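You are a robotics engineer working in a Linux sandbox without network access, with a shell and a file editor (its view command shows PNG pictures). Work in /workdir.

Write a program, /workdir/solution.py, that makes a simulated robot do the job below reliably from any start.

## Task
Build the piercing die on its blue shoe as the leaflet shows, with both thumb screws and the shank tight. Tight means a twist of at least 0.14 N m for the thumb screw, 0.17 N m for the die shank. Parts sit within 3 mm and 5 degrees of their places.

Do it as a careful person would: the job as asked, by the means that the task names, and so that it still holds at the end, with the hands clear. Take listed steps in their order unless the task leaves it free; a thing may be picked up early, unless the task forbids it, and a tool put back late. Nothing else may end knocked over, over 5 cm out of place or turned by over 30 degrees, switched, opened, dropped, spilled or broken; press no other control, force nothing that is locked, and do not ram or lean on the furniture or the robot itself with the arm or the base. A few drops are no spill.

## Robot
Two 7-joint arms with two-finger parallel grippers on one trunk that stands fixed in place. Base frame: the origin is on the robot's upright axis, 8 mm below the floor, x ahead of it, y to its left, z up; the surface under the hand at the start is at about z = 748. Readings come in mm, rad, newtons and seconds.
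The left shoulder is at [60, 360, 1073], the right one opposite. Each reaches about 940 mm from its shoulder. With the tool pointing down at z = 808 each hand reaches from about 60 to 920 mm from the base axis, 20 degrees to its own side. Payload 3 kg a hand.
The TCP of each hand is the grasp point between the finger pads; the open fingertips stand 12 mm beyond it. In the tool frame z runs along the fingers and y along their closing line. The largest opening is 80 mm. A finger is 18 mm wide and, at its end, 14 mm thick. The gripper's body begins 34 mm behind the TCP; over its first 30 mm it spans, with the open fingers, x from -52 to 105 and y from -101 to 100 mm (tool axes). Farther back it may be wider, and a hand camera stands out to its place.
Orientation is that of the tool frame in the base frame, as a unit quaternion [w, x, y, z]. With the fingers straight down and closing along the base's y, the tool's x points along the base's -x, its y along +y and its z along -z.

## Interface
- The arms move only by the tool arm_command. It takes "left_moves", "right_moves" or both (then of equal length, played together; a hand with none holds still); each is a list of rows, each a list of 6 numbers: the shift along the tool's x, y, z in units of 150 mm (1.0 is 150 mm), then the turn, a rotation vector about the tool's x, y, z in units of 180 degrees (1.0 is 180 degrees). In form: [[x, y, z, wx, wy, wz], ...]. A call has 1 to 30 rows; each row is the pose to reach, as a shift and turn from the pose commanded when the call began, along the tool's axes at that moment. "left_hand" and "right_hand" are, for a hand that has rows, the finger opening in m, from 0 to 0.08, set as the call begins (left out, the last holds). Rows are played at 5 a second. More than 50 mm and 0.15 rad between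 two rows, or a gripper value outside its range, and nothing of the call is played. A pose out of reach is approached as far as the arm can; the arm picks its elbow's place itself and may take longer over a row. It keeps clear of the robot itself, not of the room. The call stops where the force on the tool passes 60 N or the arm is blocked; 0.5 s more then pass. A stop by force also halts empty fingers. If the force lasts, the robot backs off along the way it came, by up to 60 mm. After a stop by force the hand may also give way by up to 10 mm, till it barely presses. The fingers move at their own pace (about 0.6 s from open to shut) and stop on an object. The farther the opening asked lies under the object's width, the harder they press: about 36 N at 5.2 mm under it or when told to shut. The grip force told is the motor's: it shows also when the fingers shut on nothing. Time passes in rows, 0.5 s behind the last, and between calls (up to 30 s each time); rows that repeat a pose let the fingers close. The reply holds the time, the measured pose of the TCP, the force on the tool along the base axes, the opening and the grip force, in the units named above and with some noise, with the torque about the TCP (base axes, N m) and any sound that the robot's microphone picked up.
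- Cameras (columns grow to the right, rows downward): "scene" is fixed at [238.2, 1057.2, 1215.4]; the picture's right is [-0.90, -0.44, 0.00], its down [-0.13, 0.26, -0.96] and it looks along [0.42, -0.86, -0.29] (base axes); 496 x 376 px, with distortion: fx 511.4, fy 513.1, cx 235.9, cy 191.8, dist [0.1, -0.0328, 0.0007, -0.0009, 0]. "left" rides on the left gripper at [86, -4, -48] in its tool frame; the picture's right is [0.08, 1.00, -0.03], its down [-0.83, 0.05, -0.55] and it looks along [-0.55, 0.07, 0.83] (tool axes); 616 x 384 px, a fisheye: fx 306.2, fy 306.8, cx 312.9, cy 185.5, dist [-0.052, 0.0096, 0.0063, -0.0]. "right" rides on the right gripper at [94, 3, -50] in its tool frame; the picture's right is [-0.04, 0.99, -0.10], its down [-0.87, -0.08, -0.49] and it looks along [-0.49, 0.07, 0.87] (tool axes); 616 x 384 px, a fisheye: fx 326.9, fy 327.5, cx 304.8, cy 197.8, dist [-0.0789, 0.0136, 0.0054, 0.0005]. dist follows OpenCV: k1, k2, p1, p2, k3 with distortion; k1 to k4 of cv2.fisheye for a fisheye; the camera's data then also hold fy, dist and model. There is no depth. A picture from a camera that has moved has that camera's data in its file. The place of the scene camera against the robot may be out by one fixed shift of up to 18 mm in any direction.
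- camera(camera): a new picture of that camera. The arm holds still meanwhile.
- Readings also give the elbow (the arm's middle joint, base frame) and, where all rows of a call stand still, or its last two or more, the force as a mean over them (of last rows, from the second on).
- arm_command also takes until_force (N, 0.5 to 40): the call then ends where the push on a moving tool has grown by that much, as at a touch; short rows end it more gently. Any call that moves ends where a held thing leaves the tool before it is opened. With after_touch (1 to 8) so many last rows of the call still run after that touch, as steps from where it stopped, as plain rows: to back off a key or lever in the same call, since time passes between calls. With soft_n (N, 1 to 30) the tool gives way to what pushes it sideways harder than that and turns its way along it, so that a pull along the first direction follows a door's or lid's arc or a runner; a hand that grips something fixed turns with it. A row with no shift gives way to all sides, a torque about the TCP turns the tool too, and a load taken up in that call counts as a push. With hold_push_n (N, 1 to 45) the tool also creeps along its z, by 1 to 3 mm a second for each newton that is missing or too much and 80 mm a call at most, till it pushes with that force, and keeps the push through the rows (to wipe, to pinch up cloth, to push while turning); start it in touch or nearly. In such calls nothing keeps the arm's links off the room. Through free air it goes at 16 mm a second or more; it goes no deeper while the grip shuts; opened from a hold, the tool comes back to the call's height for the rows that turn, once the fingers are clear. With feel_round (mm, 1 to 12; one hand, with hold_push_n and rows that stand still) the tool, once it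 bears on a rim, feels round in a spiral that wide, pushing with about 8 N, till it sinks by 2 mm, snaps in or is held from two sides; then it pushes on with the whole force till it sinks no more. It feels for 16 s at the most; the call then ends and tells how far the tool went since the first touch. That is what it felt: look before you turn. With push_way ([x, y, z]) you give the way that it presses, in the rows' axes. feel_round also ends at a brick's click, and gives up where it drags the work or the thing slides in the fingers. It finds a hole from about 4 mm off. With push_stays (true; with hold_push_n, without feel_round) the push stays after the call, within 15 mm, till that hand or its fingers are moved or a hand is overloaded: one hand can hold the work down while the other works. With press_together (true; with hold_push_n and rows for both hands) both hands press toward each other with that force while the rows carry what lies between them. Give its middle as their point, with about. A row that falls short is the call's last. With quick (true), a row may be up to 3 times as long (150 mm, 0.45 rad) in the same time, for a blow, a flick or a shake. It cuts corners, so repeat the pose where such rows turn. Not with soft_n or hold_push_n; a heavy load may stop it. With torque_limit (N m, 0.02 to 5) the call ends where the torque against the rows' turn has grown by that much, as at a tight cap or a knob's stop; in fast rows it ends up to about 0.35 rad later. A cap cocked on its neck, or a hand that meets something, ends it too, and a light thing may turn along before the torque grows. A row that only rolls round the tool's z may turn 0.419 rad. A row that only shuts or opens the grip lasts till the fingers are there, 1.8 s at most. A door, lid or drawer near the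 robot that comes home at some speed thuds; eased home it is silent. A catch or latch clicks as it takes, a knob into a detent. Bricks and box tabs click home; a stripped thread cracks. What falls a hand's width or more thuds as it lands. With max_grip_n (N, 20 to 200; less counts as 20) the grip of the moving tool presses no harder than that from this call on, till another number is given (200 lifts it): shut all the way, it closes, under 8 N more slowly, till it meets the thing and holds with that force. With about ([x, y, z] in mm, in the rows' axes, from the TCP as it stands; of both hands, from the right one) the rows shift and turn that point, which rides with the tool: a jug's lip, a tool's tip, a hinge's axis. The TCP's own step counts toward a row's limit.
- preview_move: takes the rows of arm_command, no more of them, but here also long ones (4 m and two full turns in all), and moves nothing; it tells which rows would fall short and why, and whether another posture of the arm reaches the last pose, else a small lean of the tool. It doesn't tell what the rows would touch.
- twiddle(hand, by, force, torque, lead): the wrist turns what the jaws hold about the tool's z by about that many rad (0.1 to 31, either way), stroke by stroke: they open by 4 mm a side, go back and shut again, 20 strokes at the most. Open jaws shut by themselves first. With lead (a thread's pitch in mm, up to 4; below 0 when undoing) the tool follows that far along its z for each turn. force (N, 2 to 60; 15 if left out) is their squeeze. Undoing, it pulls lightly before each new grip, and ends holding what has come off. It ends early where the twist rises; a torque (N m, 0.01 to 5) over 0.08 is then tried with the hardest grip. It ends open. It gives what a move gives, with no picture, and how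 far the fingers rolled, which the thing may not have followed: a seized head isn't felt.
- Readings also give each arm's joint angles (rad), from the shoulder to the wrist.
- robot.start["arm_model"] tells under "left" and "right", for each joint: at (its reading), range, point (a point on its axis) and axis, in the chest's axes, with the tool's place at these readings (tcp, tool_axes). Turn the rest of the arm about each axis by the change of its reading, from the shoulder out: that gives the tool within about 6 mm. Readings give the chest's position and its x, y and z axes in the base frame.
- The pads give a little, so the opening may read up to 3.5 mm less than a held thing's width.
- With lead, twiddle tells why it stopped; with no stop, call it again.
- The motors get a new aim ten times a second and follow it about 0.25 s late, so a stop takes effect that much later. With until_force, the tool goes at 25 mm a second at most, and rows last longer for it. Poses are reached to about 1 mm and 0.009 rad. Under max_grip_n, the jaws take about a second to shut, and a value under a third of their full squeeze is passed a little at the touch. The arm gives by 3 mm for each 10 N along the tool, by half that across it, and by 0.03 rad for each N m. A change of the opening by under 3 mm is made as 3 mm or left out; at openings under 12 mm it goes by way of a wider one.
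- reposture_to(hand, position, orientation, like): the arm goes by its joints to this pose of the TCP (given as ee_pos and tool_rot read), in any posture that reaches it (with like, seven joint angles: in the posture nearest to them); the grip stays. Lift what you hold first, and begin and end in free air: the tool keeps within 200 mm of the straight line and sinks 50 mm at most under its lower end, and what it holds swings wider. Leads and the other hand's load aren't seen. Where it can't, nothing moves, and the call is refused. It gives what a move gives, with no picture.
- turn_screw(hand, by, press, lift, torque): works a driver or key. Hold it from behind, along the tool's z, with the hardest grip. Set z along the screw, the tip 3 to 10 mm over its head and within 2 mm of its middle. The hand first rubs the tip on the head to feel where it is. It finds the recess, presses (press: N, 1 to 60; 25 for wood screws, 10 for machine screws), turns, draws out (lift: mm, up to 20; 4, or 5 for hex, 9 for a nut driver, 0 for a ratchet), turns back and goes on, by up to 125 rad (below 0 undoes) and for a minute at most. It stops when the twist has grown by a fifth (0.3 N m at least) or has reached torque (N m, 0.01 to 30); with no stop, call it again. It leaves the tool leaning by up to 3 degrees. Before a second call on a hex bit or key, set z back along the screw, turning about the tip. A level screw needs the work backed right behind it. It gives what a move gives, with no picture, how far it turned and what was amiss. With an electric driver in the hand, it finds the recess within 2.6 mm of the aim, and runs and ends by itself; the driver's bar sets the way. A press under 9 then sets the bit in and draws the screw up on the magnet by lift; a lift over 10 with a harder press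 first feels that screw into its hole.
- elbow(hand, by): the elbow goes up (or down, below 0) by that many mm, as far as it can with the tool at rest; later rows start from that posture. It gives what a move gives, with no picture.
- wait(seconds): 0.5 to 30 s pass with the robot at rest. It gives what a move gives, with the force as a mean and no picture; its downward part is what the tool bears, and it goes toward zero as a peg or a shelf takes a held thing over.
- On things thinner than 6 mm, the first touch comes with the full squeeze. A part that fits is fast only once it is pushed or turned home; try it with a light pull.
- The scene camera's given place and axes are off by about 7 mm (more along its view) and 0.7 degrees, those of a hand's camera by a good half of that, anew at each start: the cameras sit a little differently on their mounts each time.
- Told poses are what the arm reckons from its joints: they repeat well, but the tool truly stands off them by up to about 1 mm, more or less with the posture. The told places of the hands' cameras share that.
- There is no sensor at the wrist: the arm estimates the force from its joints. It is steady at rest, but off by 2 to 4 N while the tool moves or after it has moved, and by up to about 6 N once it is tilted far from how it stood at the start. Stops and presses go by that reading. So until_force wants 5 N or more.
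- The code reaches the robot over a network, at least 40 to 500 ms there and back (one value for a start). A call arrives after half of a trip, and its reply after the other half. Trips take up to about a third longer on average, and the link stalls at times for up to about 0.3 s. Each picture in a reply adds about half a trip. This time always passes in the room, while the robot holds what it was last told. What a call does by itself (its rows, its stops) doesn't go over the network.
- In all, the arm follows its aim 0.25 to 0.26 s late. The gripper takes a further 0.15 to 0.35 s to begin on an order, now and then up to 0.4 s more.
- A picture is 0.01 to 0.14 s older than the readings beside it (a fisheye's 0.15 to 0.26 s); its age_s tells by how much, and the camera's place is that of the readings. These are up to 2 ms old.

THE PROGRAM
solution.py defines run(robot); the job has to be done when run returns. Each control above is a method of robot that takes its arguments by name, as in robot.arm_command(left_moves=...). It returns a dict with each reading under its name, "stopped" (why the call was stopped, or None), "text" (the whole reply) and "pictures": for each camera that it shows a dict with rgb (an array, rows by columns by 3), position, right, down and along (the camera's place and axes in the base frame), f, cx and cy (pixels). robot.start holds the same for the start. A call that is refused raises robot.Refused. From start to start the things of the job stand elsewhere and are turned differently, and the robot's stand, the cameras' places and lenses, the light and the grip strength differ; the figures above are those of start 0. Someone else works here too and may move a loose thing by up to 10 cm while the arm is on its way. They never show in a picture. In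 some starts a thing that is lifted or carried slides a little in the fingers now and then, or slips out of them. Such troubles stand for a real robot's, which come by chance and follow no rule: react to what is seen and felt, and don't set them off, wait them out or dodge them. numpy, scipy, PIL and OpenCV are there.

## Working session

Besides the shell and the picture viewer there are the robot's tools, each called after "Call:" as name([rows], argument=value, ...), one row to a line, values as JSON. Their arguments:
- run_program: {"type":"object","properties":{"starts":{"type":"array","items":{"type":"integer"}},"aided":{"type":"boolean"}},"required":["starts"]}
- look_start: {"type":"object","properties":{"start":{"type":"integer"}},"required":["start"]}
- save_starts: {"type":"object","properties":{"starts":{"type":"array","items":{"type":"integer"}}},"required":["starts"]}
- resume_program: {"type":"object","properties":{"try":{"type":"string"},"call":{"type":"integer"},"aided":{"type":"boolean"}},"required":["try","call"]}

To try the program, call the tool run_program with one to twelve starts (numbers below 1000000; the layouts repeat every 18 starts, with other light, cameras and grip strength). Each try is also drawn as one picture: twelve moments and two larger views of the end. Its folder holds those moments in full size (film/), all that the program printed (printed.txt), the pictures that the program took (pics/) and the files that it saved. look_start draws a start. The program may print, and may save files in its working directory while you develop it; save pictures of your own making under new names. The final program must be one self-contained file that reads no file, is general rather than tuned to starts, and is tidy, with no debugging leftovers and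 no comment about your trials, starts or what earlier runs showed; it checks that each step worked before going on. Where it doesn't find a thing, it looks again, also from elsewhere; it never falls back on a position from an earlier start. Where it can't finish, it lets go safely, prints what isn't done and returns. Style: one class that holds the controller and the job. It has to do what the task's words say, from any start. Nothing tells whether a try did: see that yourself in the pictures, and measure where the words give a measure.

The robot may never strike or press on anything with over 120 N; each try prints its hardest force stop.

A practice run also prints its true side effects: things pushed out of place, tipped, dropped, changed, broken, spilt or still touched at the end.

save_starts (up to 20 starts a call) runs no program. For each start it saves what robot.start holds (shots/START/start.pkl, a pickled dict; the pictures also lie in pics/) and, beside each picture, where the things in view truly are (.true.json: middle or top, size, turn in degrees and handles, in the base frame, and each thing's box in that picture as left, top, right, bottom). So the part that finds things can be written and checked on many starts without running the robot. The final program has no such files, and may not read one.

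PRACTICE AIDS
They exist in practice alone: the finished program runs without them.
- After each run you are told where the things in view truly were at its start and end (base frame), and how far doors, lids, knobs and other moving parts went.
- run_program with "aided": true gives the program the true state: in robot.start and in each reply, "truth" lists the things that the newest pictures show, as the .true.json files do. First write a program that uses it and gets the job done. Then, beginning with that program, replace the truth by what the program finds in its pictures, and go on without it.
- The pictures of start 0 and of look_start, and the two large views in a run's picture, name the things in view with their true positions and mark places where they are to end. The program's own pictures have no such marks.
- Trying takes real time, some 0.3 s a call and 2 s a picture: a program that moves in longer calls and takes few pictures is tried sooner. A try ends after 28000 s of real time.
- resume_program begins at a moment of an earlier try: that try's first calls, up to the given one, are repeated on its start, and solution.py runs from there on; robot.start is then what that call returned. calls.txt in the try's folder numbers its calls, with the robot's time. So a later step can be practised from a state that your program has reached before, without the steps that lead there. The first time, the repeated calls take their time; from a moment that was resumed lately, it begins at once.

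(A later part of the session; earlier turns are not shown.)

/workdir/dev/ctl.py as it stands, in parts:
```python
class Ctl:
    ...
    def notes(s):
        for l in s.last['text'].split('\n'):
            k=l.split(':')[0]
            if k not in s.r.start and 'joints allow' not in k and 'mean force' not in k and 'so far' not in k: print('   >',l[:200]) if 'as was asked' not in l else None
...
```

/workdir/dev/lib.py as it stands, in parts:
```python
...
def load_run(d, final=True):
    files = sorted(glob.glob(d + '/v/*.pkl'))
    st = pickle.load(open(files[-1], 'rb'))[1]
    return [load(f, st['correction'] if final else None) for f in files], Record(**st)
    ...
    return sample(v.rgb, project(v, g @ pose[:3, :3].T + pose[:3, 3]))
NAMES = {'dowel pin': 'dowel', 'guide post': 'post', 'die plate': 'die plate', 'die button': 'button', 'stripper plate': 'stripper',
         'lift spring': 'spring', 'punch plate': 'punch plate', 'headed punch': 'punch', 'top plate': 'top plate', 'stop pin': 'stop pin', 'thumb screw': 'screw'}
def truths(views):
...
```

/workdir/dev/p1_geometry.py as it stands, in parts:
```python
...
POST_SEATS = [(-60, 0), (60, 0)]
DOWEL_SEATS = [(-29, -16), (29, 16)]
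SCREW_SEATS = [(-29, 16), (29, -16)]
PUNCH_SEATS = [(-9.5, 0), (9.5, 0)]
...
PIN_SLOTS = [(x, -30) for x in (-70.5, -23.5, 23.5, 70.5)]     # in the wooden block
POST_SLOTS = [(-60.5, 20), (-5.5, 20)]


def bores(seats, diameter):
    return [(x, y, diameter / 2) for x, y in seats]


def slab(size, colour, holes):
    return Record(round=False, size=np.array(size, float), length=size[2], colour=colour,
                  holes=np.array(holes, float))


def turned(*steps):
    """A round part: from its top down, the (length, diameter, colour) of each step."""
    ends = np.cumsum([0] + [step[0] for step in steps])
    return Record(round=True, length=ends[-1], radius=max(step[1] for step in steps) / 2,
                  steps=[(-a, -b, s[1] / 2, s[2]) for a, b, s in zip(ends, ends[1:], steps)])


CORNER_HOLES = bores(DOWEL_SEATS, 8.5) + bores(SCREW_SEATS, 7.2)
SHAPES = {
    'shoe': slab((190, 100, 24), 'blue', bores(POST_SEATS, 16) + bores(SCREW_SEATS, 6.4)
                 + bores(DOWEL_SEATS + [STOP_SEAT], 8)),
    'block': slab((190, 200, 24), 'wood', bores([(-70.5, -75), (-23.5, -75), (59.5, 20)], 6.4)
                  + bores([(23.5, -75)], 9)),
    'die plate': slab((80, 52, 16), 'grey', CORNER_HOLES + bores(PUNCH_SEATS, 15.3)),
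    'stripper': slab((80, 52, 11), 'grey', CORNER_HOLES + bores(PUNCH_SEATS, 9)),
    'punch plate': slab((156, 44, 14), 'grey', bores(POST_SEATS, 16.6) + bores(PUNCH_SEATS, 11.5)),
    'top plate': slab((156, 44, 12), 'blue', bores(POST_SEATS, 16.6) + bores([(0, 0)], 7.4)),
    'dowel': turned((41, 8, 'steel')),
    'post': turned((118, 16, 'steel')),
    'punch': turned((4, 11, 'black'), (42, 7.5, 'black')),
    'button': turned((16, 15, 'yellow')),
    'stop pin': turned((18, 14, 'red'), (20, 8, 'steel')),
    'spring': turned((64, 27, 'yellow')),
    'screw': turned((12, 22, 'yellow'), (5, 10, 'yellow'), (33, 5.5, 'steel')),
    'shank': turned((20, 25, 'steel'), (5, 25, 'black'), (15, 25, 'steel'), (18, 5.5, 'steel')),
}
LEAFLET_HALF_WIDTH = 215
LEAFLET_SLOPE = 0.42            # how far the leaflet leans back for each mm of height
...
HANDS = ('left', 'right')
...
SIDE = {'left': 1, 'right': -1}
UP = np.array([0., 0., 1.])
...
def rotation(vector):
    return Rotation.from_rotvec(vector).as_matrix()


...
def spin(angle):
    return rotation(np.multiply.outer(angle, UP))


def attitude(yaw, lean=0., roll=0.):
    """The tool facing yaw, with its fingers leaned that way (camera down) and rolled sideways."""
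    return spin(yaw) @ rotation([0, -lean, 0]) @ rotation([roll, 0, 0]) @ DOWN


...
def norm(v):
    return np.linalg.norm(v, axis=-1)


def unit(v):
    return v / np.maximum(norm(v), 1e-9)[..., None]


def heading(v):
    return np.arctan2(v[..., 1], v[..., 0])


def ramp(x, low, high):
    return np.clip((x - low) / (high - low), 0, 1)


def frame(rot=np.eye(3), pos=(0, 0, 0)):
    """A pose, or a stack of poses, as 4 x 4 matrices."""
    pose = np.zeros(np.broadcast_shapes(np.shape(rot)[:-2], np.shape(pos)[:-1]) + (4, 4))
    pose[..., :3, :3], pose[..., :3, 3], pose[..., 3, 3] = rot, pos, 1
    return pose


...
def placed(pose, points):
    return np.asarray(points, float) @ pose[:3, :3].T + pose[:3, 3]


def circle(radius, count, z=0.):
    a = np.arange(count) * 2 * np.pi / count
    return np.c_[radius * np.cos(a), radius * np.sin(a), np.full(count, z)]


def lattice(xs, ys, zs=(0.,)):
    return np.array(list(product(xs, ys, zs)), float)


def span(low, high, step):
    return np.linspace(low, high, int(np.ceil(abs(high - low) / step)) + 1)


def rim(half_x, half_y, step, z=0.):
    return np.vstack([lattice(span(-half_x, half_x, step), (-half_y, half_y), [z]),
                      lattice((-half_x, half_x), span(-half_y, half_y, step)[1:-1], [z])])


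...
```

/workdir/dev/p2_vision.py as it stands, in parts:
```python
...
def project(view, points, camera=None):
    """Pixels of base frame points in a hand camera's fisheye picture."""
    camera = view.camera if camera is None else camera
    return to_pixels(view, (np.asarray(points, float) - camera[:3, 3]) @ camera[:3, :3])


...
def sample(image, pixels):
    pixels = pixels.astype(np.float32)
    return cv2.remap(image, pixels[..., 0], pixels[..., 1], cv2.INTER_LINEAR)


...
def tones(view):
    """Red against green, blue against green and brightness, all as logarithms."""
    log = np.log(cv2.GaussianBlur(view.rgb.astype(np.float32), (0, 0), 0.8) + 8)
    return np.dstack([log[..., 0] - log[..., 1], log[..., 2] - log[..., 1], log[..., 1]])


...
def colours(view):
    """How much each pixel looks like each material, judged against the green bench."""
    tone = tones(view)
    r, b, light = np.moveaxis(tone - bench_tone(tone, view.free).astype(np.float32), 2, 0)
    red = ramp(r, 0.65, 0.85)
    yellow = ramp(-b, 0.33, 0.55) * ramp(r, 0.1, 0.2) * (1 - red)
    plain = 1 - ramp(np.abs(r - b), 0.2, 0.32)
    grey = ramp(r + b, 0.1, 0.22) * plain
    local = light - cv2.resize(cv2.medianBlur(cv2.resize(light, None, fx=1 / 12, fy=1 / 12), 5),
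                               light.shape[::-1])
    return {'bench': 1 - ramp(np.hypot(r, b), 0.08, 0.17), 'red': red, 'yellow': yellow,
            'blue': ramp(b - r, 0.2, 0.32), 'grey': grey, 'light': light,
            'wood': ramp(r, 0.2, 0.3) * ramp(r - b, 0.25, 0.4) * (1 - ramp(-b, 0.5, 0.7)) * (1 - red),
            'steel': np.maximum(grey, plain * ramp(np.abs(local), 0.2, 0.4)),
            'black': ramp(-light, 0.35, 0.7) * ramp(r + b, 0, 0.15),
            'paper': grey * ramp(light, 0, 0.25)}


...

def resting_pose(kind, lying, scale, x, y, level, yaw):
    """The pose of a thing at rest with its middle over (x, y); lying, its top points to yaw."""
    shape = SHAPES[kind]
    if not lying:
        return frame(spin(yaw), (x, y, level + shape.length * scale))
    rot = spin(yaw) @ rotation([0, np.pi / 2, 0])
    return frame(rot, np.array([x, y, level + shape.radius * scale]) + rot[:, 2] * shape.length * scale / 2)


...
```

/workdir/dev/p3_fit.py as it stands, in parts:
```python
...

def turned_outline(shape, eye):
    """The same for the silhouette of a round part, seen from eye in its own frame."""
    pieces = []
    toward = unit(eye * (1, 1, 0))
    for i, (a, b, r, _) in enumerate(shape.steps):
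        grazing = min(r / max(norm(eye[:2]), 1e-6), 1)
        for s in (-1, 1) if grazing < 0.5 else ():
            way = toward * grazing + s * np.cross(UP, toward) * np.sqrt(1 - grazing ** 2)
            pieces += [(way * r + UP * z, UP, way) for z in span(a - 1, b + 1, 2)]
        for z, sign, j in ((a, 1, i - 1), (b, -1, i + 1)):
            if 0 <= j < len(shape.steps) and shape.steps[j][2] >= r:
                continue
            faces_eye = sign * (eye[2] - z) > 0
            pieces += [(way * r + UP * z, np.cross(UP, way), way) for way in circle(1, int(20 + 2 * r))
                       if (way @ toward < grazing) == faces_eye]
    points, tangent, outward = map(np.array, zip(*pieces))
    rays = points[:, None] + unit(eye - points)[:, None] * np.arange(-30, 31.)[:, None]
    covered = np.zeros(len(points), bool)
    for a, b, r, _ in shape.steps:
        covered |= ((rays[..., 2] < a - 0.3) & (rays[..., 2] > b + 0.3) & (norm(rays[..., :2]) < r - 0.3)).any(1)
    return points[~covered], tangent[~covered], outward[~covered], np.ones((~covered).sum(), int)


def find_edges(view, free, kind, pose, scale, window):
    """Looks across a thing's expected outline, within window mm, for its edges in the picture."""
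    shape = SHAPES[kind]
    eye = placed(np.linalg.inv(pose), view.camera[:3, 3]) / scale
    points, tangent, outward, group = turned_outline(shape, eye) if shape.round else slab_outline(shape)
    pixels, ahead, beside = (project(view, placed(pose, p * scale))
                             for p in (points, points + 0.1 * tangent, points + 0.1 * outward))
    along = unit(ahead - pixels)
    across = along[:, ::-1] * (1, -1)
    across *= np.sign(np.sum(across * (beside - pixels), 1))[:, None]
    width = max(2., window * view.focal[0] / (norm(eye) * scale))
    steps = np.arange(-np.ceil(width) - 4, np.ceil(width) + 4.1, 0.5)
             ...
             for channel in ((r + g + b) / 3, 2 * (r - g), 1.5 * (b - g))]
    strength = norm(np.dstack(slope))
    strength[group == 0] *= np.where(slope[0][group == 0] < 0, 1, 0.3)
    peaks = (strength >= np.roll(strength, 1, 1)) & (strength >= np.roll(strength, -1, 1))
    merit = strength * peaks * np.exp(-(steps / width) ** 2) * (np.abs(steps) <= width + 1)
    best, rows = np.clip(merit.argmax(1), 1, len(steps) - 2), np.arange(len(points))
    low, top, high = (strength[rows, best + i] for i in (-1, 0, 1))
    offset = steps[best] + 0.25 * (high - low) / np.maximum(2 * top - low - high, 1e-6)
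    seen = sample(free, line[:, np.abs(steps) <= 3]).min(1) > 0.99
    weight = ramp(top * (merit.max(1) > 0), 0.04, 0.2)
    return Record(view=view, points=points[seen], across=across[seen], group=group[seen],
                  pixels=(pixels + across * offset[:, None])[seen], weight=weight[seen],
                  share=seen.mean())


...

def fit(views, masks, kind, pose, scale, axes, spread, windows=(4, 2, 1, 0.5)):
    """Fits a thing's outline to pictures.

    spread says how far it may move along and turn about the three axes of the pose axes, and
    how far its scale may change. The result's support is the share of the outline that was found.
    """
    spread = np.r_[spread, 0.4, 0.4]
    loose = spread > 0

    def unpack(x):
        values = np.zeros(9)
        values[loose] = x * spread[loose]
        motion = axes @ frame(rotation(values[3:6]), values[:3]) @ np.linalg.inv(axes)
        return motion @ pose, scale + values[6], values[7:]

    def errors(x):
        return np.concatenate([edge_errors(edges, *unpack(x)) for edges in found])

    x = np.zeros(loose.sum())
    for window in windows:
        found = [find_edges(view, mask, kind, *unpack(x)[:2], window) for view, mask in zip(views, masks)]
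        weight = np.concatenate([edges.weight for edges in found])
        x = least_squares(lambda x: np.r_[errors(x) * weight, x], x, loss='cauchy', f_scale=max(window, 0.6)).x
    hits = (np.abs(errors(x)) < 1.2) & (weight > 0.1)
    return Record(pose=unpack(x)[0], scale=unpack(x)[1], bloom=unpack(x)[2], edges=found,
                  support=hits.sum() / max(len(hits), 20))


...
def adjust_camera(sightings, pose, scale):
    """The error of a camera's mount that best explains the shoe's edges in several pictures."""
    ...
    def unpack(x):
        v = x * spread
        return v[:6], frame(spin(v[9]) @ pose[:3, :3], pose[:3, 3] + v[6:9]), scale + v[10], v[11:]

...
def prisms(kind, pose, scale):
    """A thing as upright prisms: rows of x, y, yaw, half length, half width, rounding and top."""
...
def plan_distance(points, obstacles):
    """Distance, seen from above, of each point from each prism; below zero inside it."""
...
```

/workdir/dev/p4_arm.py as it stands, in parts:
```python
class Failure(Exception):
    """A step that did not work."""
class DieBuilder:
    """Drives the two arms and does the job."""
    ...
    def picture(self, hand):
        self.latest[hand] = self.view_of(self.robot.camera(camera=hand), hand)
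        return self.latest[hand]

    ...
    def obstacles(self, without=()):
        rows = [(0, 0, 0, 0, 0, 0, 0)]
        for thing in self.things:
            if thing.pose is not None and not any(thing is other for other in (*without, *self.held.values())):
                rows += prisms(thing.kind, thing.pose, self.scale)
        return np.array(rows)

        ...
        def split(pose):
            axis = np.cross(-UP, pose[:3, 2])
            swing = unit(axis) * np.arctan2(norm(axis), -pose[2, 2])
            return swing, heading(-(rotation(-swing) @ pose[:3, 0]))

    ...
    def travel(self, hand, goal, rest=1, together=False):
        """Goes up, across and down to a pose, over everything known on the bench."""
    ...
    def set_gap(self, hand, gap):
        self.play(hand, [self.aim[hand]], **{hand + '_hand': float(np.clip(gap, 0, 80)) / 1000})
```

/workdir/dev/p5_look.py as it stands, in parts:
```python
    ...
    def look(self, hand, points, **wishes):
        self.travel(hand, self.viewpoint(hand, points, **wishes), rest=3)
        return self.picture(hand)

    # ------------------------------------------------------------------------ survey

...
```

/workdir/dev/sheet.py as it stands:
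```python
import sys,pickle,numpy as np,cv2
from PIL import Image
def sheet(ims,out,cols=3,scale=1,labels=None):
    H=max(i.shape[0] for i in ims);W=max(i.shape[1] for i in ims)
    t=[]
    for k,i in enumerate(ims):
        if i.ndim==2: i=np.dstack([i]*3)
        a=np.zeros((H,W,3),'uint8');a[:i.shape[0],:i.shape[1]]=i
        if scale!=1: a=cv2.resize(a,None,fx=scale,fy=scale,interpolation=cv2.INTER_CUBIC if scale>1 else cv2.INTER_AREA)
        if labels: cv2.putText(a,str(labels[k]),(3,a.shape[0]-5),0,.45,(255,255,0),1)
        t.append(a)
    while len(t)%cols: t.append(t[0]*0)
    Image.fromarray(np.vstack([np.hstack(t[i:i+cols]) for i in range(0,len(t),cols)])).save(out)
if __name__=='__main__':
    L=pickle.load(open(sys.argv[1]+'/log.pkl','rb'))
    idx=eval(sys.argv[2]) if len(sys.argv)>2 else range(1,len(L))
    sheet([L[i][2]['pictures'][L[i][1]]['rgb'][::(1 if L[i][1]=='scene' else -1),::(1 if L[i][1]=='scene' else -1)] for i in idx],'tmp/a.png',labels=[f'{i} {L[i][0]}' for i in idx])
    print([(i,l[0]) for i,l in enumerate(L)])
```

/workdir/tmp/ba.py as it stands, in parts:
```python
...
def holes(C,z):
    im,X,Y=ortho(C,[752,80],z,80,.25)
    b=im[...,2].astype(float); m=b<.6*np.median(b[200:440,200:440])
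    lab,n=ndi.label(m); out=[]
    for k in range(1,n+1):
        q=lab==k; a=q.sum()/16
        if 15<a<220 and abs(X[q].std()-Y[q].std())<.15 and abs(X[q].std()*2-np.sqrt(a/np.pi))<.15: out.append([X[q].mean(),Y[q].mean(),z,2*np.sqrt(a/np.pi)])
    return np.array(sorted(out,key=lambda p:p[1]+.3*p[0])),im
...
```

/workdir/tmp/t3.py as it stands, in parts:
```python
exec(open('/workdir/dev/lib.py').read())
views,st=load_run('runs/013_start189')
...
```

View /workdir/tmp/a.png

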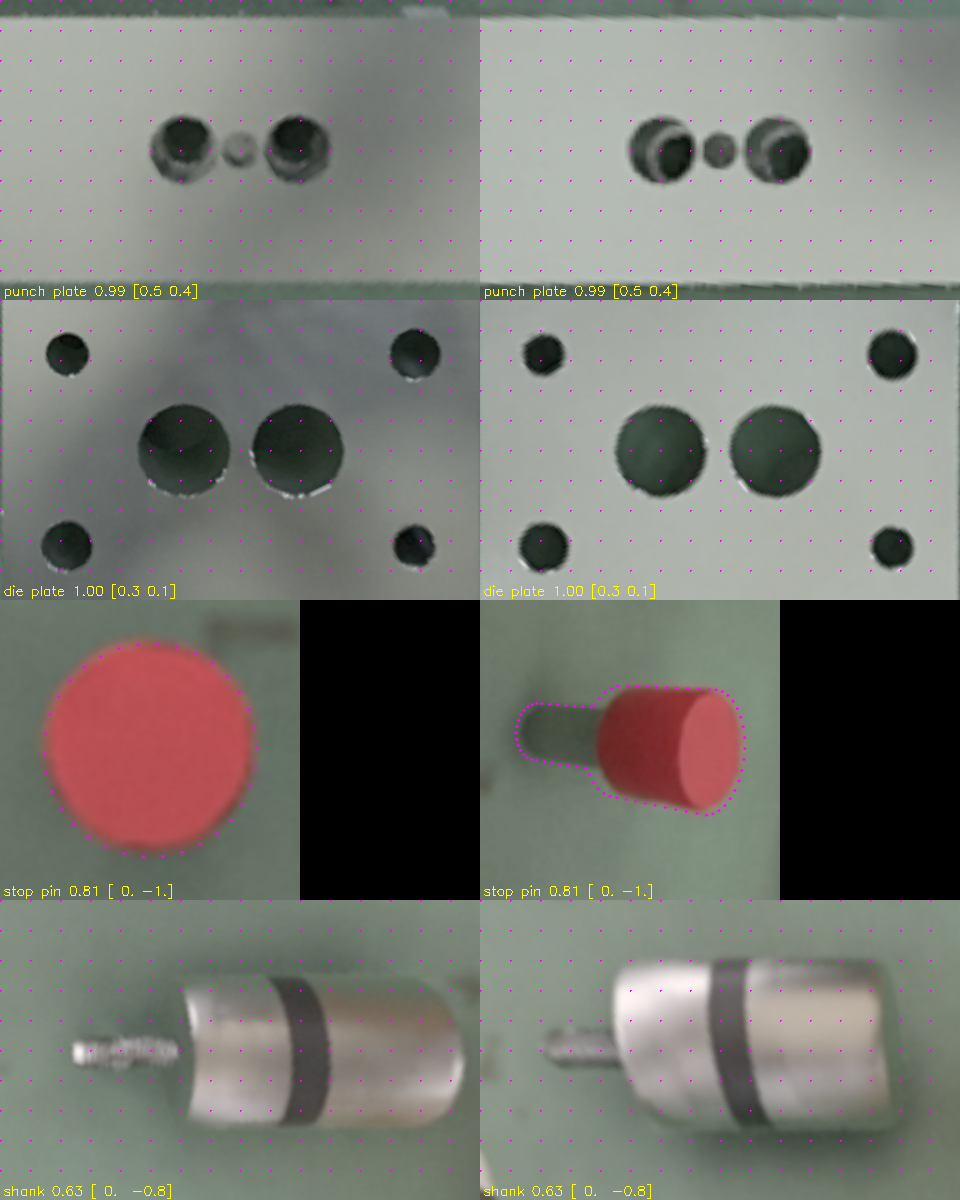

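```bash
cd /workdir; python - <<'EOF'
s=open('dev/p1_geometry.py').read()
s=s.replace('''def turned(*steps):
    """A round part: from its top down, the (length, diameter, colour) of each step."""
    ends = np.cumsum([0] + [step[0] for step in steps])
    return Record(round=True, length=ends[-1], radius=max(step[1] for step in steps) / 2,
                  steps=''','''def turned(*steps, bore=0., chamfer=0.8):
    """A round part: from its top down, the (length, diameter, colour) of each step."""
    ends = np.cumsum([0] + [step[0] for step in steps])
    return Record(round=True, length=ends[-1], radius=steps[0][1] / 2, bore=bore / 2, chamfer=chamfer,
                  steps=''')
a=s.index("    'die plate': slab"); b=s.index("LEAFLET_HALF_WIDTH")
s=s[:a]+'''    'die plate': slab((80, 52, 16), 'grey', CORNER_HOLES + bores(PUNCH_SEATS, 15.3)),
    'stripper': slab((80, 52, 11), 'grey', CORNER_HOLES + bores(PUNCH_SEATS, 9)),
    'punch plate': slab((156, 44, 14), 'grey', bores(POST_SEATS, 16.6) + bores(PUNCH_SEATS, 11.4)),
    'top plate': slab((156, 44, 12), 'blue', bores(POST_SEATS, 16.6) + bores([(0, 0)], 7.2)),
    'dowel': turned((41, 8, 'steel')),
    'post': turned((118, 16, 'steel'), chamfer=1.2),
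    'punch': turned((4, 11, 'black'), (42, 8, 'black'), chamfer=0.3),
    'button': turned((16, 15, 'yellow'), bore=6.4),
    'stop pin': turned((20, 14, 'red'), (18, 8, 'steel')),
    'spring': turned((64, 27, 'yellow'), bore=19, chamfer=0.3),
    'screw': turned((12, 22, 'yellow'), (5, 10, 'yellow'), (33, 5.4, 'steel')),
    'shank': turned((20, 25, 'steel'), (6, 25, 'black'), (14, 25, 'steel'), (18, 5.4, 'steel'), chamfer=1.5),
}
'''+s[b:]
s=s.replace("bores(DOWEL_SEATS, 8.5) + bores(SCREW_SEATS, 7.2)","bores(DOWEL_SEATS, 8.4) + bores(SCREW_SEATS, 7)")
open('dev/p1_geometry.py','w').write(s)

s=open('dev/p2_vision.py').read()
a=s.index("def resting_pose")
s=s[:a]+'''def resting_tilts(kind):
    """How a part can rest: upright, on its side and, where its ends differ, on its head."""
    shape = SHAPES[kind]
    return [0, np.pi / 2, np.pi][:1 if not shape.round else 2 if len(shape.steps) == 1 else 3]


def resting_pose(kind, tilt, scale, x, y, level, yaw):
    """The pose of a thing at rest with its middle over (x, y); lying, its top points to yaw."""
    shape = SHAPES[kind]
    rot = spin(yaw) @ rotation([0, tilt, 0])
    height = shape.radius if tilt == np.pi / 2 else shape.length / 2
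    return frame(rot, (x, y, level) + scale * (height * UP + rot[:, 2] * shape.length / 2))


def stencil(kind, tilt, scale, ground='bench'):
    """A thing seen from above: groups of (material, heights, points about its middle)."""
    if kind == 'leaflet':
        xs = np.linspace(-1, 1, 24) * (LEAFLET_HALF_WIDTH - 10)
        ends = np.array([-1, 1]) * (LEAFLET_HALF_WIDTH + 20)
        return [('paper', (6,), lattice(xs, [6 * LEAFLET_SLOPE])),
                ('paper', (70,), lattice(xs, [70 * LEAFLET_SLOPE])),
                ('around ' + ground, (0,), np.vstack([lattice(xs, [-6]), lattice(ends, [0, 3, 6])]))]
    shape = SHAPES[kind]
    top = shape.length * scale
    if not shape.round:
        x, y = shape.size[:2] * scale / 2
        return [(shape.colour, (top,), rim(x - 4, y - 4, x / 6)),
                ('around ' + ground, (0, top), rim(x + 5, y + 5, x / 6)),
                ('hole', (top,), np.vstack([circle(max(r - 3.5, 0), 4) + (u, v, 0)
                                            for u, v, r in shape.holes * scale]))]
    radius = shape.radius * scale
    steps = [(a * scale, b * scale, r * scale, colour) for a, b, r, colour in shape.steps]
    if tilt != np.pi / 2:
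        _, end, r, colour = steps[0]
        return [(colour, (2, -end - 2) if tilt else (top - 2, top + end + 2), circle(0.7 * r, 12)),
                ('around ' + ground, (0, top), circle(radius + 4, 16))]
    groups = [(colour, (radius,), lattice(top / 2 + span(a - 2, b + 2, 4), np.array([-1, 0, 1]) * max(r - 4, 0) * 0.7))
              for a, b, r, colour in steps if a - b > 5 or len(steps) < 3]
    around = [lattice(top / 2 + span(a - 3, b + 3, 5), (-r - 5, r + 5)) for a, b, r, _ in steps]
    around.append(lattice((-top / 2 - 6, top / 2 + 6), (-3, 0, 3)))
    return groups + [('around ' + ground, (radius,), np.vstack(around))]


def plan_view(views, low, high, level, cell=2.):
    """The pictures merged into maps of a level patch; layer() gives the map of one material."""
    grid = np.stack(np.meshgrid(np.arange(low[0], high[0], cell), np.arange(low[1], high[1], cell),
                                [level], indexing='ij'), -1)[:, :, 0]
    coarse = cv2.resize(grid, (grid.shape[1] // 3, grid.shape[0] // 3))
    materials = [colours(view) for view in views]
    layers = {}

    def one_view(view, maps, material, height):
        points = coarse + UP * height
        ray = view.camera[:3, 3] - points
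        pixels, weight = (cv2.resize(values.astype(np.float32), grid.shape[1::-1]) for values in
                          (project(view, points), unit(ray)[..., 2] ** 3 * 300 / norm(ray)))
        weight = weight * sample(view.free, pixels)
        if material != 'hole':
            return sample(maps[material], pixels), weight
        brush = np.ones((int(20 / cell) | 1,) * 2)
        dip = cv2.morphologyEx(sample(maps['light'], pixels), cv2.MORPH_BLACKHAT, brush)
        return ramp(dip, 0.08, 0.35), weight

    def layer(material, heights):
        """A thing's own material shows at all of its heights, that around it at one at least."""
        key = material, tuple(np.round(heights))
        if key not in layers:
            merge, unseen = (np.max, 0.6) if material.startswith('around') else (np.min, 0.2)
            total, weights = 0.01 * unseen, 0.01
            for view, maps in zip(views, materials):
                values, weight = zip(*(one_view(view, maps, material.split()[-1], h) for h in heights))
                total, weights = total + np.min(weight, 0) * merge(values, 0), weights + np.min(weight, 0)
            layers[key] = total / weights
        return layers[key]

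    return Record(layer=layer, grid=grid, cell=cell)


def matches(plan, groups, yaws, count, allowed=True):
    """The best places (score, x, y, yaw) for a stencil among the allowed cells of a plan."""
    maps = [plan.layer(material, heights) for material, heights, _ in groups]
    extent = max(norm(points).max() for _, _, points in groups)
    stride = 2 if extent > 150 else 1
    near = int(norm(groups[0][2]).min() / plan.cell) + 2
    likely = (cv2.dilate(maps[0], np.ones((2 * near + 1,) * 2)) > 0.35) & allowed
    cells = np.argwhere(likely[::stride, ::stride]) * stride
    pad = int(extent / plan.cell) + 2
    steps = (maps[0].shape[1] + 2 * pad, 1)
    maps = [np.pad(values, pad, constant_values=0.2).ravel() for values in maps]
    index = (cells + pad) @ steps
    best, best_yaw = np.zeros(len(cells)), np.zeros(len(cells))
    for yaw in yaws:
        alive, score = np.arange(len(cells)), np.ones(len(cells))
        for values, (material, _, points) in zip(maps, groups):
            offsets = np.round((points @ spin(yaw).T)[:, :2] / plan.cell).astype(int) @ steps
            share = sum(values[index[alive] + offset] for offset in offsets) / len(offsets)
            score = score * (share ** 2 if material.startswith('around') else share)
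            alive, score = alive[score > 0.06], score[score > 0.06]
        better = score > best[alive]
        best[alive[better]], best_yaw[alive[better]] = score[better], yaw
    found = []
    while len(found) < count and best.max(initial=0) > 0:
        i = best.argmax()
        found.append((best[i], *plan.grid[tuple(cells[i])][:2], best_yaw[i]))
        best[norm(cells - cells[i]) * plan.cell < max(12, extent / 2)] = 0
    return found
'''
s=s.replace("'bench': 1 - ramp(np.hypot(r, b), 0.08, 0.17), 'red': red, 'yellow': yellow,","'bench': (1 - ramp(np.hypot(r, b), 0.08, 0.17)) * ramp(light, -1, -0.7),\n            'red': red, 'yellow': yellow,")
open('dev/p2_vision.py','w').write(s)

s=open('dev/p3_fit.py').read()
a=s.index("def turned_outline"); b=s.index("def find_edges")
s=s[:a]+'''def turned_outline(shape, eye):
    """The same for a round part, seen from eye in its own frame."""
    pieces = []
    toward = unit(eye * (1, 1, 0))

    def ring(radius, z, side=None):
        ways = circle(1, int(20 + 2 * radius))
        pieces.extend((way * radius + UP * z, np.cross(UP, way), way) for way in ways
                      if side is None or side * (way @ toward - radius / (norm(eye[:2]) + 1e-6)) > 0)

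    for i, (a, b, r, _) in enumerate(shape.steps):
        grazing = r / (norm(eye[:2]) + 1e-6)
        for s in (-1, 1) if grazing < 0.5 else ():
            way = toward * grazing + s * np.cross(UP, toward) * np.sqrt(1 - grazing ** 2)
            pieces += [(way * r + UP * z, UP, way) for z in span(a - 1, b + 1, 2)]
        for z, sign, j in ((a, 1, i - 1), (b, -1, i + 1)):
            beyond = shape.steps[j][2] if 0 <= j < len(shape.steps) else 0
            faces_eye, chamfer = sign * (eye[2] - z) > 0, min(shape.chamfer, r / 5)
            if faces_eye and not beyond:
                for radius in filter(None, (r - chamfer, shape.bore)):
                    ring(radius, z)
            elif beyond < r:
                ring(r - 0.4 * chamfer, z - 0.4 * sign * chamfer, -1 if faces_eye else 1)
            elif beyond == r and sign > 0:
                ring(r, z, 1)
    points, tangent, outward = map(np.array, zip(*pieces))
    rays = points[:, None] + unit(eye - points)[:, None] * np.arange(2, 45.)[:, None]
    covered = np.zeros(len(points), bool)
    for a, b, r, _ in shape.steps:
        covered |= ((rays[..., 2] < a - 0.7) & (rays[..., 2] > b + 0.7) & (norm(rays[..., :2]) < r - 0.7)).any(1)
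    return points[~covered], tangent[~covered], outward[~covered], np.ones((~covered).sum(), int)


'''+s[b:]
s=s.replace("def find_edges(view, free, kind, pose, scale, window):","def find_edges(view, free, kind, pose, scale, window, floor):")
s=s.replace("seen = sample(free, line[:, np.abs(steps) <= 3]).min(1) > 0.99","seen = sample(free, line[:, np.abs(steps) <= 3]).min(1) > 0.99\n    seen &= placed(pose, points * scale)[:, 2] > floor")
s=s.replace("windows=(4, 2, 1, 0.5)):\n    \"\"\"Fits a thing's outline to pictures.","windows=(4, 2, 1, 0.5), floor=0.):\n    \"\"\"Fits a thing's outline, as far as it lies above floor, to pictures.")
s=s.replace("*unpack(x)[:2], window) for","*unpack(x)[:2], window, floor) for")
open('dev/p3_fit.py','w').write(s)

s=open('dev/p5_look.py').read()
a=s.index("    # ------------------------------------------------------------------------ survey")
open('dev/p5_look.py','w').write(s[:a].rstrip()+'\n')
EOF
cat > dev/p6_survey.py <<'EOF'

    # ------------------------------------------------------------------------ survey

    def overview(self, aside=0.):
        """Eight pictures of the bench from high above."""
        views = []
        for hand in HANDS:
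            self.set_gap(hand, 80)
            for x, y in ((560, 390), (670, 370), (670, 80), (560, 100)):
                place = (x, (y + aside) * SIDE[hand], self.level + 280)
                self.travel(hand, frame(attitude(0, -0.1), place), rest=3)
                views.append(self.picture(hand))
        return views

    def find_fixtures(self, views, levels):
        """Finds the bench, the leaflet, the shoe and the block, trying some levels of the bench."""
        def search(plan, kind, half_turn):
            yaws = np.radians(np.arange(-half_turn, half_turn, 3) - 90)
            return (matches(plan, stencil(kind, 0, self.scale), yaws, 1) or [(0, 0, 0, 0)])[0]

        plans = [plan_view(views, *WORK_AREA, level, 2.5) for level in levels]
        plan = max(plans, key=lambda plan: search(plan, 'shoe', 90)[0])
        self.level = plan.grid[0, 0, 2]
        green = cv2.morphologyEx(np.uint8(plan.layer('bench', (0,)) > 0.7), cv2.MORPH_OPEN, np.ones((7, 7)))
        patches = cv2.connectedComponents(green)[1]
        largest = np.bincount(patches.ravel(), green.ravel()).argmax()
        self.bench = cv2.convexHull(np.float32(plan.grid[patches == largest][:, :2]))[:, 0]
        for thing in (self.leaflet, self.shoe, self.block):
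            score, x, y, yaw = search(plan, thing.kind, 45 if thing is self.leaflet else 180)
            self.note('fixture', thing.kind, score, x, y, np.degrees(yaw).round(), self.level)
            if not score:
                raise Failure(f'the {thing.kind} is not found')
            thing.pose = frame(spin(yaw), (x, y, self.level))
            if thing is not self.leaflet:
                thing.pose = resting_pose(thing.kind, 0, self.scale, x, y, self.level, yaw)

    def inland(self, points):
        """How far points lie inside the edge of the bench."""
        inward = unit(np.roll(self.bench, -1, 0) - self.bench)[:, ::-1] * (-1, 1)
        return (points[..., :2] @ inward.T - np.sum(self.bench * inward, 1)).min(-1)

    def best_views(self, views, pose, count=3):
        def merit(view):
            ray = view.camera[:3, 3] - pose[:3, 3]
            free = sample(view.free, project(view, pose[:3, 3] + circle(25, 8))[None]).mean()
            return free ** 2 * ray[2] / norm(ray) ** 2

        return sorted(views, key=merit)[-count:]

    def fit_resting(self, views, kind, pose, floor=0., windows=(4, 2, 1), rise=0.7, masks=None):
        return fit(views, masks or [view.free for view in views], kind, pose, self.scale, frame(pos=pose[:3, 3]),
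                   (3, 3, rise, 0, 0, 0.06, 0), windows, floor)

    def find_rack_parts(self, views):
        """The posts, dowels and punches in the block; the punches are the darker pins."""
        def pose_in(slot, kind):
            return self.block.pose @ frame(pos=np.r_[slot, SHAPES[kind].length - SLOT_DEPTH] * self.scale)

        def brightness(slot):
            points = placed(pose_in(slot, 'punch'), np.vstack([circle(3, 6, z) for z in (-1, -4, -10)]))
            return sum(sample(tones(view)[..., 2], project(view, points)[None]).mean() for view in views)

        views = self.best_views(views, self.block.pose)
        self.block.pose = self.fit_resting(views, 'block', self.block.pose).pose
        pins = sorted(PIN_SLOTS, key=brightness)
        self.note('pins', np.array([brightness(slot) / 3 for slot in pins]))
        for kind, slots in (('post', POST_SLOTS), ('punch', pins[:2]), ('dowel', pins[2:])):
            for part, slot in zip(self.loose_parts(kind), slots):
                part.pose, part.floor = pose_in(slot, kind), self.block.pose[2, 3]

    def loose_parts(self, *kinds):
        return [part for part in self.parts if part.seat is None and (not kinds or part.kind in kinds)]

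    def find_parts(self, views, plan, ground='bench'):
        """Searches a plan for the parts whose place is not known, the larger ones first."""
        floor = plan.grid[0, 0, 2]
        on_bench = self.inland(plan.grid) > 0
        for kinds in SEARCH_ORDER:
            missing = [part for part in self.loose_parts(*kinds) if part.pose is None]
            if not missing:
                continue
            allowed = on_bench.copy()
            for prism in self.obstacles():
                allowed &= prism[6] < floor + 2 or plan_distance(plan.grid, [prism])[..., 0] > 3
            candidates = []
            for kind in {part.kind for part in missing}:
                for tilt in resting_tilts(kind):
                    yaws = (range(0, 180, 3) if not SHAPES[kind].round else
                            range(0, 360, 6) if tilt == np.pi / 2 else [0])
                    groups = stencil(kind, tilt, self.scale, ground)
                    for score, x, y, yaw in matches(plan, groups, np.radians(yaws), len(missing) + 1, allowed):
                        pose = resting_pose(kind, tilt, self.scale, x, y, floor, yaw)
                        result = self.fit_resting(self.best_views(views, pose), kind, pose)
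                        candidates.append((score ** 0.5 * result.support, kind, result.pose))
                        self.note('cand', kind, round(tilt), score, result.support, x, y)
            for merit, kind, pose in sorted(candidates, key=lambda candidate: -candidate[0]):
                taken = [row for part in missing if part.pose is not None
                         for row in prisms(part.kind, part.pose, self.scale)]
                middle = placed(pose, np.outer((0.2, 0.5), -UP) * SHAPES[kind].length)
                waiting = [part for part in missing if part.kind == kind and part.pose is None]
                if waiting and merit > 0.2 and (not taken or plan_distance(middle, taken).min() > 3):
                    waiting[0].pose, waiting[0].floor = pose, floor
                    self.note('found', kind, merit, pose[:3, 3], pose[2, 2].round())

    def calibrate(self, hand):
        """Looks at the shoe from several sides to learn the camera's mount, the scale and the level."""
        views, sightings = [], []
        points = np.c_[SHAPES['shoe'].holes[:, :2] * 1.15, np.zeros(7)]
        while len(views) < 9 and len(sightings) < 6:
            view = self.look(hand, placed(self.shoe.pose, points), heights=(170, 200, 235), unlike=views, room=25)
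            views.append(view)
            result = fit([view], [view.free], 'shoe', self.shoe.pose, self.scale, self.shoe.pose,
                         (8, 8, 0, 0.01, 0.01, 0.05, 0.05), windows=(9, 5, 3, 2, 1, 0.5))
            if result.support > 0.6:
                sightings += result.edges
                self.correction[hand], self.shoe.pose, self.scale = adjust_camera(sightings, self.shoe.pose, self.scale)
        if len(sightings) < 4:
            raise Failure('the shoe is not seen clearly')
        self.level = self.shoe.pose[2, 3] - SHAPES['shoe'].length * self.scale
        self.note('calibrated', hand, self.correction[hand][:3], np.degrees(self.correction[hand][3:]), self.shoe.pose[:3, 3], np.degrees(heading(self.shoe.pose[:3, 1])), self.scale, self.level)
        return views
EOF
python - <<'EOF'
s=open('/workdir/dev/p1_geometry.py').read()
s=s.replace("POST_SLOTS = [(-60.5, 20), (-5.5, 20)]\n","POST_SLOTS = [(-60.5, 20), (-5.5, 20)]\nSLOT_DEPTH = 20\n")
s=s.replace("LEAFLET_HALF_WIDTH = 215","""SEARCH_ORDER = [('punch plate', 'top plate'), ('die plate', 'stripper'), ('spring',), ('post',), ('screw',),
                ('stop pin',), ('shank',), ('button',), ('punch',), ('dowel',)]
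WORK_AREA = (400, -680), (1120, 680)
LEAFLET_HALF_WIDTH = 215""")
open('/workdir/dev/p1_geometry.py','w').write(s)
EOF
cat > tmp/t1.py <<'EOF'
exec(open('/workdir/dev/lib.py').read())
import time
KINDS=['dowel']*2+['die plate']+['button']*2+['stop pin','stripper']+['screw']*2+['post']*2+['spring']*2+['punch plate']+['punch']*2+['top plate','shank']
ims=[]
for d in sorted(glob.glob('runs/012_*'))[int(sys.argv[1])::2]:
    views,st=load_run(d); T=truths(views); t0=time.time()
    b=DieBuilder.__new__(DieBuilder); vars(b).update(vars(st)); notes=[]
    b.note=lambda *a: notes.append(a)
    b.parts=[Record(kind=k,pose=None,seat=None) for k in KINDS]; b.things=b.things[:3]+b.parts
    b.find_fixtures(views[:4],[st.level]); t1=time.time()
    b.find_rack_parts(views[:4])
    plan=plan_view(views[:4],*WORK_AREA,st.level)
    b.find_parts(views[:4],plan)
    print(d[-3:],round(t1-t0,1),round(time.time()-t1,1),[(n[1],round(float(n[2]),2),int(n[5])) for n in notes if n[0]=='fixture'],[n[1] for n in notes if n[0]=='pins'])
    s=''
    for n in notes:
        if n[0]=='cand' and n[3]**.5*n[4]>0.15:
            near=min(T,key=lambda t:norm(np.array(t['centre'][:2])-n[5:7])); dd=norm(np.array(near['centre'][:2])-n[5:7])
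            s+=f' {n[1][:4]}{n[2]}:{n[3]:.2f}/{n[4]:.2f}'.replace('0.','.')+(('+' if NAMES[near['name']]==n[1] else '!') if dd<25 else '?')
    print('  ',s)
    for t in T:
        dd=min([norm(placed(p.pose,(0,0,-SHAPES[p.kind].length*st.scale/2))-t['centre']) for p in b.parts if p.kind==NAMES[t['name']] and p.pose is not None]+[999])
        if dd>2.5: print('   BAD',t['name'],t['centre'],round(dd,1))
    im=np.dstack([plan.layer('bench',(0,))*255]*3).astype('uint8'); im[...,0][b.inland(plan.grid)<0]=120
    im[...,2][np.min([plan_distance(plan.grid,[p])[...,0] for p in b.obstacles()],0)<0]=200
    ims.append(im[::-1,::-1])
sheet(ims,f'tmp/b{sys.argv[1]}.png',2,0.8,None)
EOF
python tmp/t1.py 0 > tmp/o0 & python tmp/t1.py 1 > tmp/o1; wait; cat tmp/o0 tmp/o1
```

```text
180 3.0 7.6 [('leaflet', 0.46, -96), ('shoe', 0.75, -72), ('block', 0.72, -99)] [array([3.65, 3.65, 4.44, 4.48], dtype=float32)]
    punc0:.97/1.00+ punc0:.28/.54? punc0:.23/.44? top 0:.82/1.00+ top 0:.20/.44? top 0:.19/.52? stri0:.98/.96+ stri0:.86/.90! stri0:.17/.51? die 0:.96/1.00+ die 0:.78/.74! die 0:.16/.54? spri0:.95/.78+ spri0:.85/.86+ spri0:.21/.41+ spri2:.46/.40+ spri2:.39/.31+ spri2:.36/.35+ scre0:.32/.47! scre0:.30/.41+ scre0:.28/.48! scre2:.67/.92+ scre2:.62/.89? scre3:.52/.45+ scre3:.40/.45! scre3:.39/.45? stop0:.83/.78+ stop3:.51/.48+ stop3:.15/.42+ shan0:.95/.39? shan2:.28/.52? shan2:.27/.60? shan3:.90/.44? shan3:.90/.50? butt0:.76/.89+ butt0:.59/.84+ butt0:.22/.36? butt2:.80/.59+ butt2:.78/.62+ butt2:.26/.58?
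182 2.3 7.6 [('leaflet', 0.75, -81), ('shoe', 0.81, -81), ('block', 0.77, -84)] [array([3.65, 3.71, 4.34, 4.43], dtype=float32)]
    punc0:.90/.99+ punc0:.24/.38? punc0:.22/.43! top 0:.92/.96+ top 0:.22/.35? top 0:.19/.46? stri0:.98/.99+ stri0:.87/.72! die 0:.97/.99+ die 0:.77/.70! spri0:.95/.80+ spri0:.95/.78+ spri0:.20/.66+ spri2:.47/.52+ spri2:.36/.28+ spri2:.35/.53+ scre0:.45/.23? scre0:.43/.37? scre2:.61/.85+ scre2:.49/.90? scre2:.13/.46! scre3:.41/.33? scre3:.39/.47+ stop0:.43/.79+ stop2:.13/.59+ stop2:.09/.59+ stop3:.19/.48+ shan0:.97/.21? shan0:.97/.30? shan2:.29/.78? shan2:.26/.38? shan3:.91/.35? shan3:.77/.48? butt0:.85/.79+ butt0:.65/.73+ butt2:.84/.58+ butt2:.49/.63+ butt2:.28/.40?
185 3.1 7.8 [('leaflet', 0.41, -105), ('shoe', 0.73, -111), ('block', 0.75, -105)] [array([3.87, 3.99, 4.7 , 4.7 ], dtype=float32)]
    punc0:.96/.99+ punc0:.26/.39? punc0:.25/.44? top 0:.94/1.00+ top 0:.25/.35? top 0:.20/.44? stri0:.98/1.00+ stri0:.87/.78! stri0:.16/.40? die 0:.98/.99+ die 0:.80/.74! spri0:.94/.78+ spri0:.89/.82+ spri0:.19/.38+ spri2:.46/.40+ spri2:.41/.39+ spri2:.37/.37+ scre0:.33/.52! scre0:.27/.39? scre0:.26/.43! scre2:.25/.97+ scre2:.23/.86? scre2:.18/.51? scre3:.42/.32? scre3:.42/.53! scre3:.38/.55! stop0:.81/.80+ stop2:.24/.40+ stop3:.48/.48+ stop3:.15/.39+ shan0:.94/.22? shan0:.94/.26? shan2:.33/.81? shan3:.87/.44? shan3:.82/.41? butt0:.76/.95+ butt0:.74/.94+ butt0:.21/.43? butt2:.81/.67+ butt2:.70/.68+ butt2:.25/.59?
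187 2.9 7.8 [('leaflet', 0.63, -90), ('shoe', 0.77, -45), ('block', 0.7, -72)] [array([3.83, 3.89, 4.58, 4.59], dtype=float32)]
    punc0:.92/.99+ punc0:.26/.40? punc0:.24/.43? top 0:.96/.99+ top 0:.21/.41? top 0:.21/.34? stri0:.97/.95+ stri0:.77/.89! die 0:.93/1.00+ die 0:.76/.72! die 0:.16/.42? spri0:.93/.83+ spri0:.82/.90+ spri0:.20/.35+ spri2:.60/.37+ spri2:.59/.45+ spri2:.56/.42+ scre0:.32/.50! scre0:.32/.34+ scre0:.30/.56! scre2:.78/.95+ scre2:.13/.54? scre2:.12/.51? scre3:.53/.50+ scre3:.33/.46! scre3:.32/.36! stop0:.72/.85+ stop3:.49/.46+ shan0:.97/.36? shan0:.97/.36? shan2:.37/.57? shan2:.27/.44? shan3:.97/.48? shan3:.91/.36? butt0:.67/.86+ butt0:.36/.89+ butt0:.19/.42? butt2:.79/.61+ butt2:.59/.63+ butt2:.22/.59!
189 3.0 7.8 [('leaflet', 0.66, -78), ('shoe', 0.84, -96), ('block', 0.75, -81)] [array([3.67, 3.71, 4.43, 4.46], dtype=float32)]
    punc0:.98/1.00+ punc0:.28/.50? punc0:.26/.43? top 0:.85/1.00+ top 0:.20/.43? top 0:.19/.45? stri0:.98/.98+ stri0:.86/.76! die 0:.96/1.00+ die 0:.82/.78! die 0:.14/.42? spri0:.97/.83+ spri0:.94/.79+ spri0:.22/.40+ spri2:.59/.46+ spri2:.46/.34+ spri2:.46/.52+ scre0:.45/.38+ scre0:.40/.46! scre0:.32/.46! scre2:.75/.88+ scre2:.66/.92? scre3:.71/.56+ scre3:.58/.48? scre3:.42/.34? stop0:.76/.71+ stop3:.64/.42+ shan0:.96/.31? shan0:.96/.25? shan2:.21/.60? shan2:.21/.41? shan3:.86/.48? shan3:.84/.48? butt0:.73/.82+ butt0:.52/.87+ butt0:.22/.41? butt2:.83/.72+ butt2:.52/.65+ butt2:.26/.68+
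181 3.5 6.9 [('leaflet', 0.77, -105), ('shoe', 0.85, -87), ('block', 0.74, -108)] [array([3.74, 3.77, 4.36, 4.38], dtype=float32)]
    top 0:.95/.98+ top 0:.23/.33? top 0:.22/.40? punc0:.88/.98+ punc0:.25/.46? punc0:.23/.43! die 0:.91/.99+ die 0:.78/.72! die 0:.15/.39? stri0:.98/.96+ stri0:.71/.90! spri0:.95/.85+ spri0:.87/.79+ spri2:.44/.46+ spri2:.38/.47+ scre0:.47/.36? scre0:.42/.47! scre0:.34/.52! scre2:.39/.90? scre2:.36/.86+ scre2:.14/.44? scre3:.41/.29? scre3:.37/.37! scre3:.34/.36! stop0:.73/.87+ stop3:.44/.47+ shan0:.96/.35? shan0:.96/.24? shan2:.34/.80? shan3:.77/.42? shan3:.70/.52? butt0:.87/.83+ butt0:.83/.87+ butt0:.22/.49! butt2:.89/.67+ butt2:.88/.69+ butt2:.32/.34?
183 3.2 7.1 [('leaflet', 0.79, -102), ('shoe', 0.76, -87), ('block', 0.83, -102)] [array([3.55, 3.56, 4.34, 4.37], dtype=float32)]Traceback (most recent call last):
  File "/workdir/tmp/t1.py", line 19, in <module>
    s+=f' {n[1][:4]}{n[2]}:{n[3]:.2f}/{n[4]:.2f}'.replace('0.','.')+(('+' if NAMES[near['name']]==n[1] else '!') if dd<25 else '?')
                                                                             ~~~~~^^^^^^^^^^^^^^
KeyError: 'die shank'
```

View /workdir/tmp/b1.png

```text
The path /workdir/tmp/b1.png does not exist. Please provide a valid path.
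```

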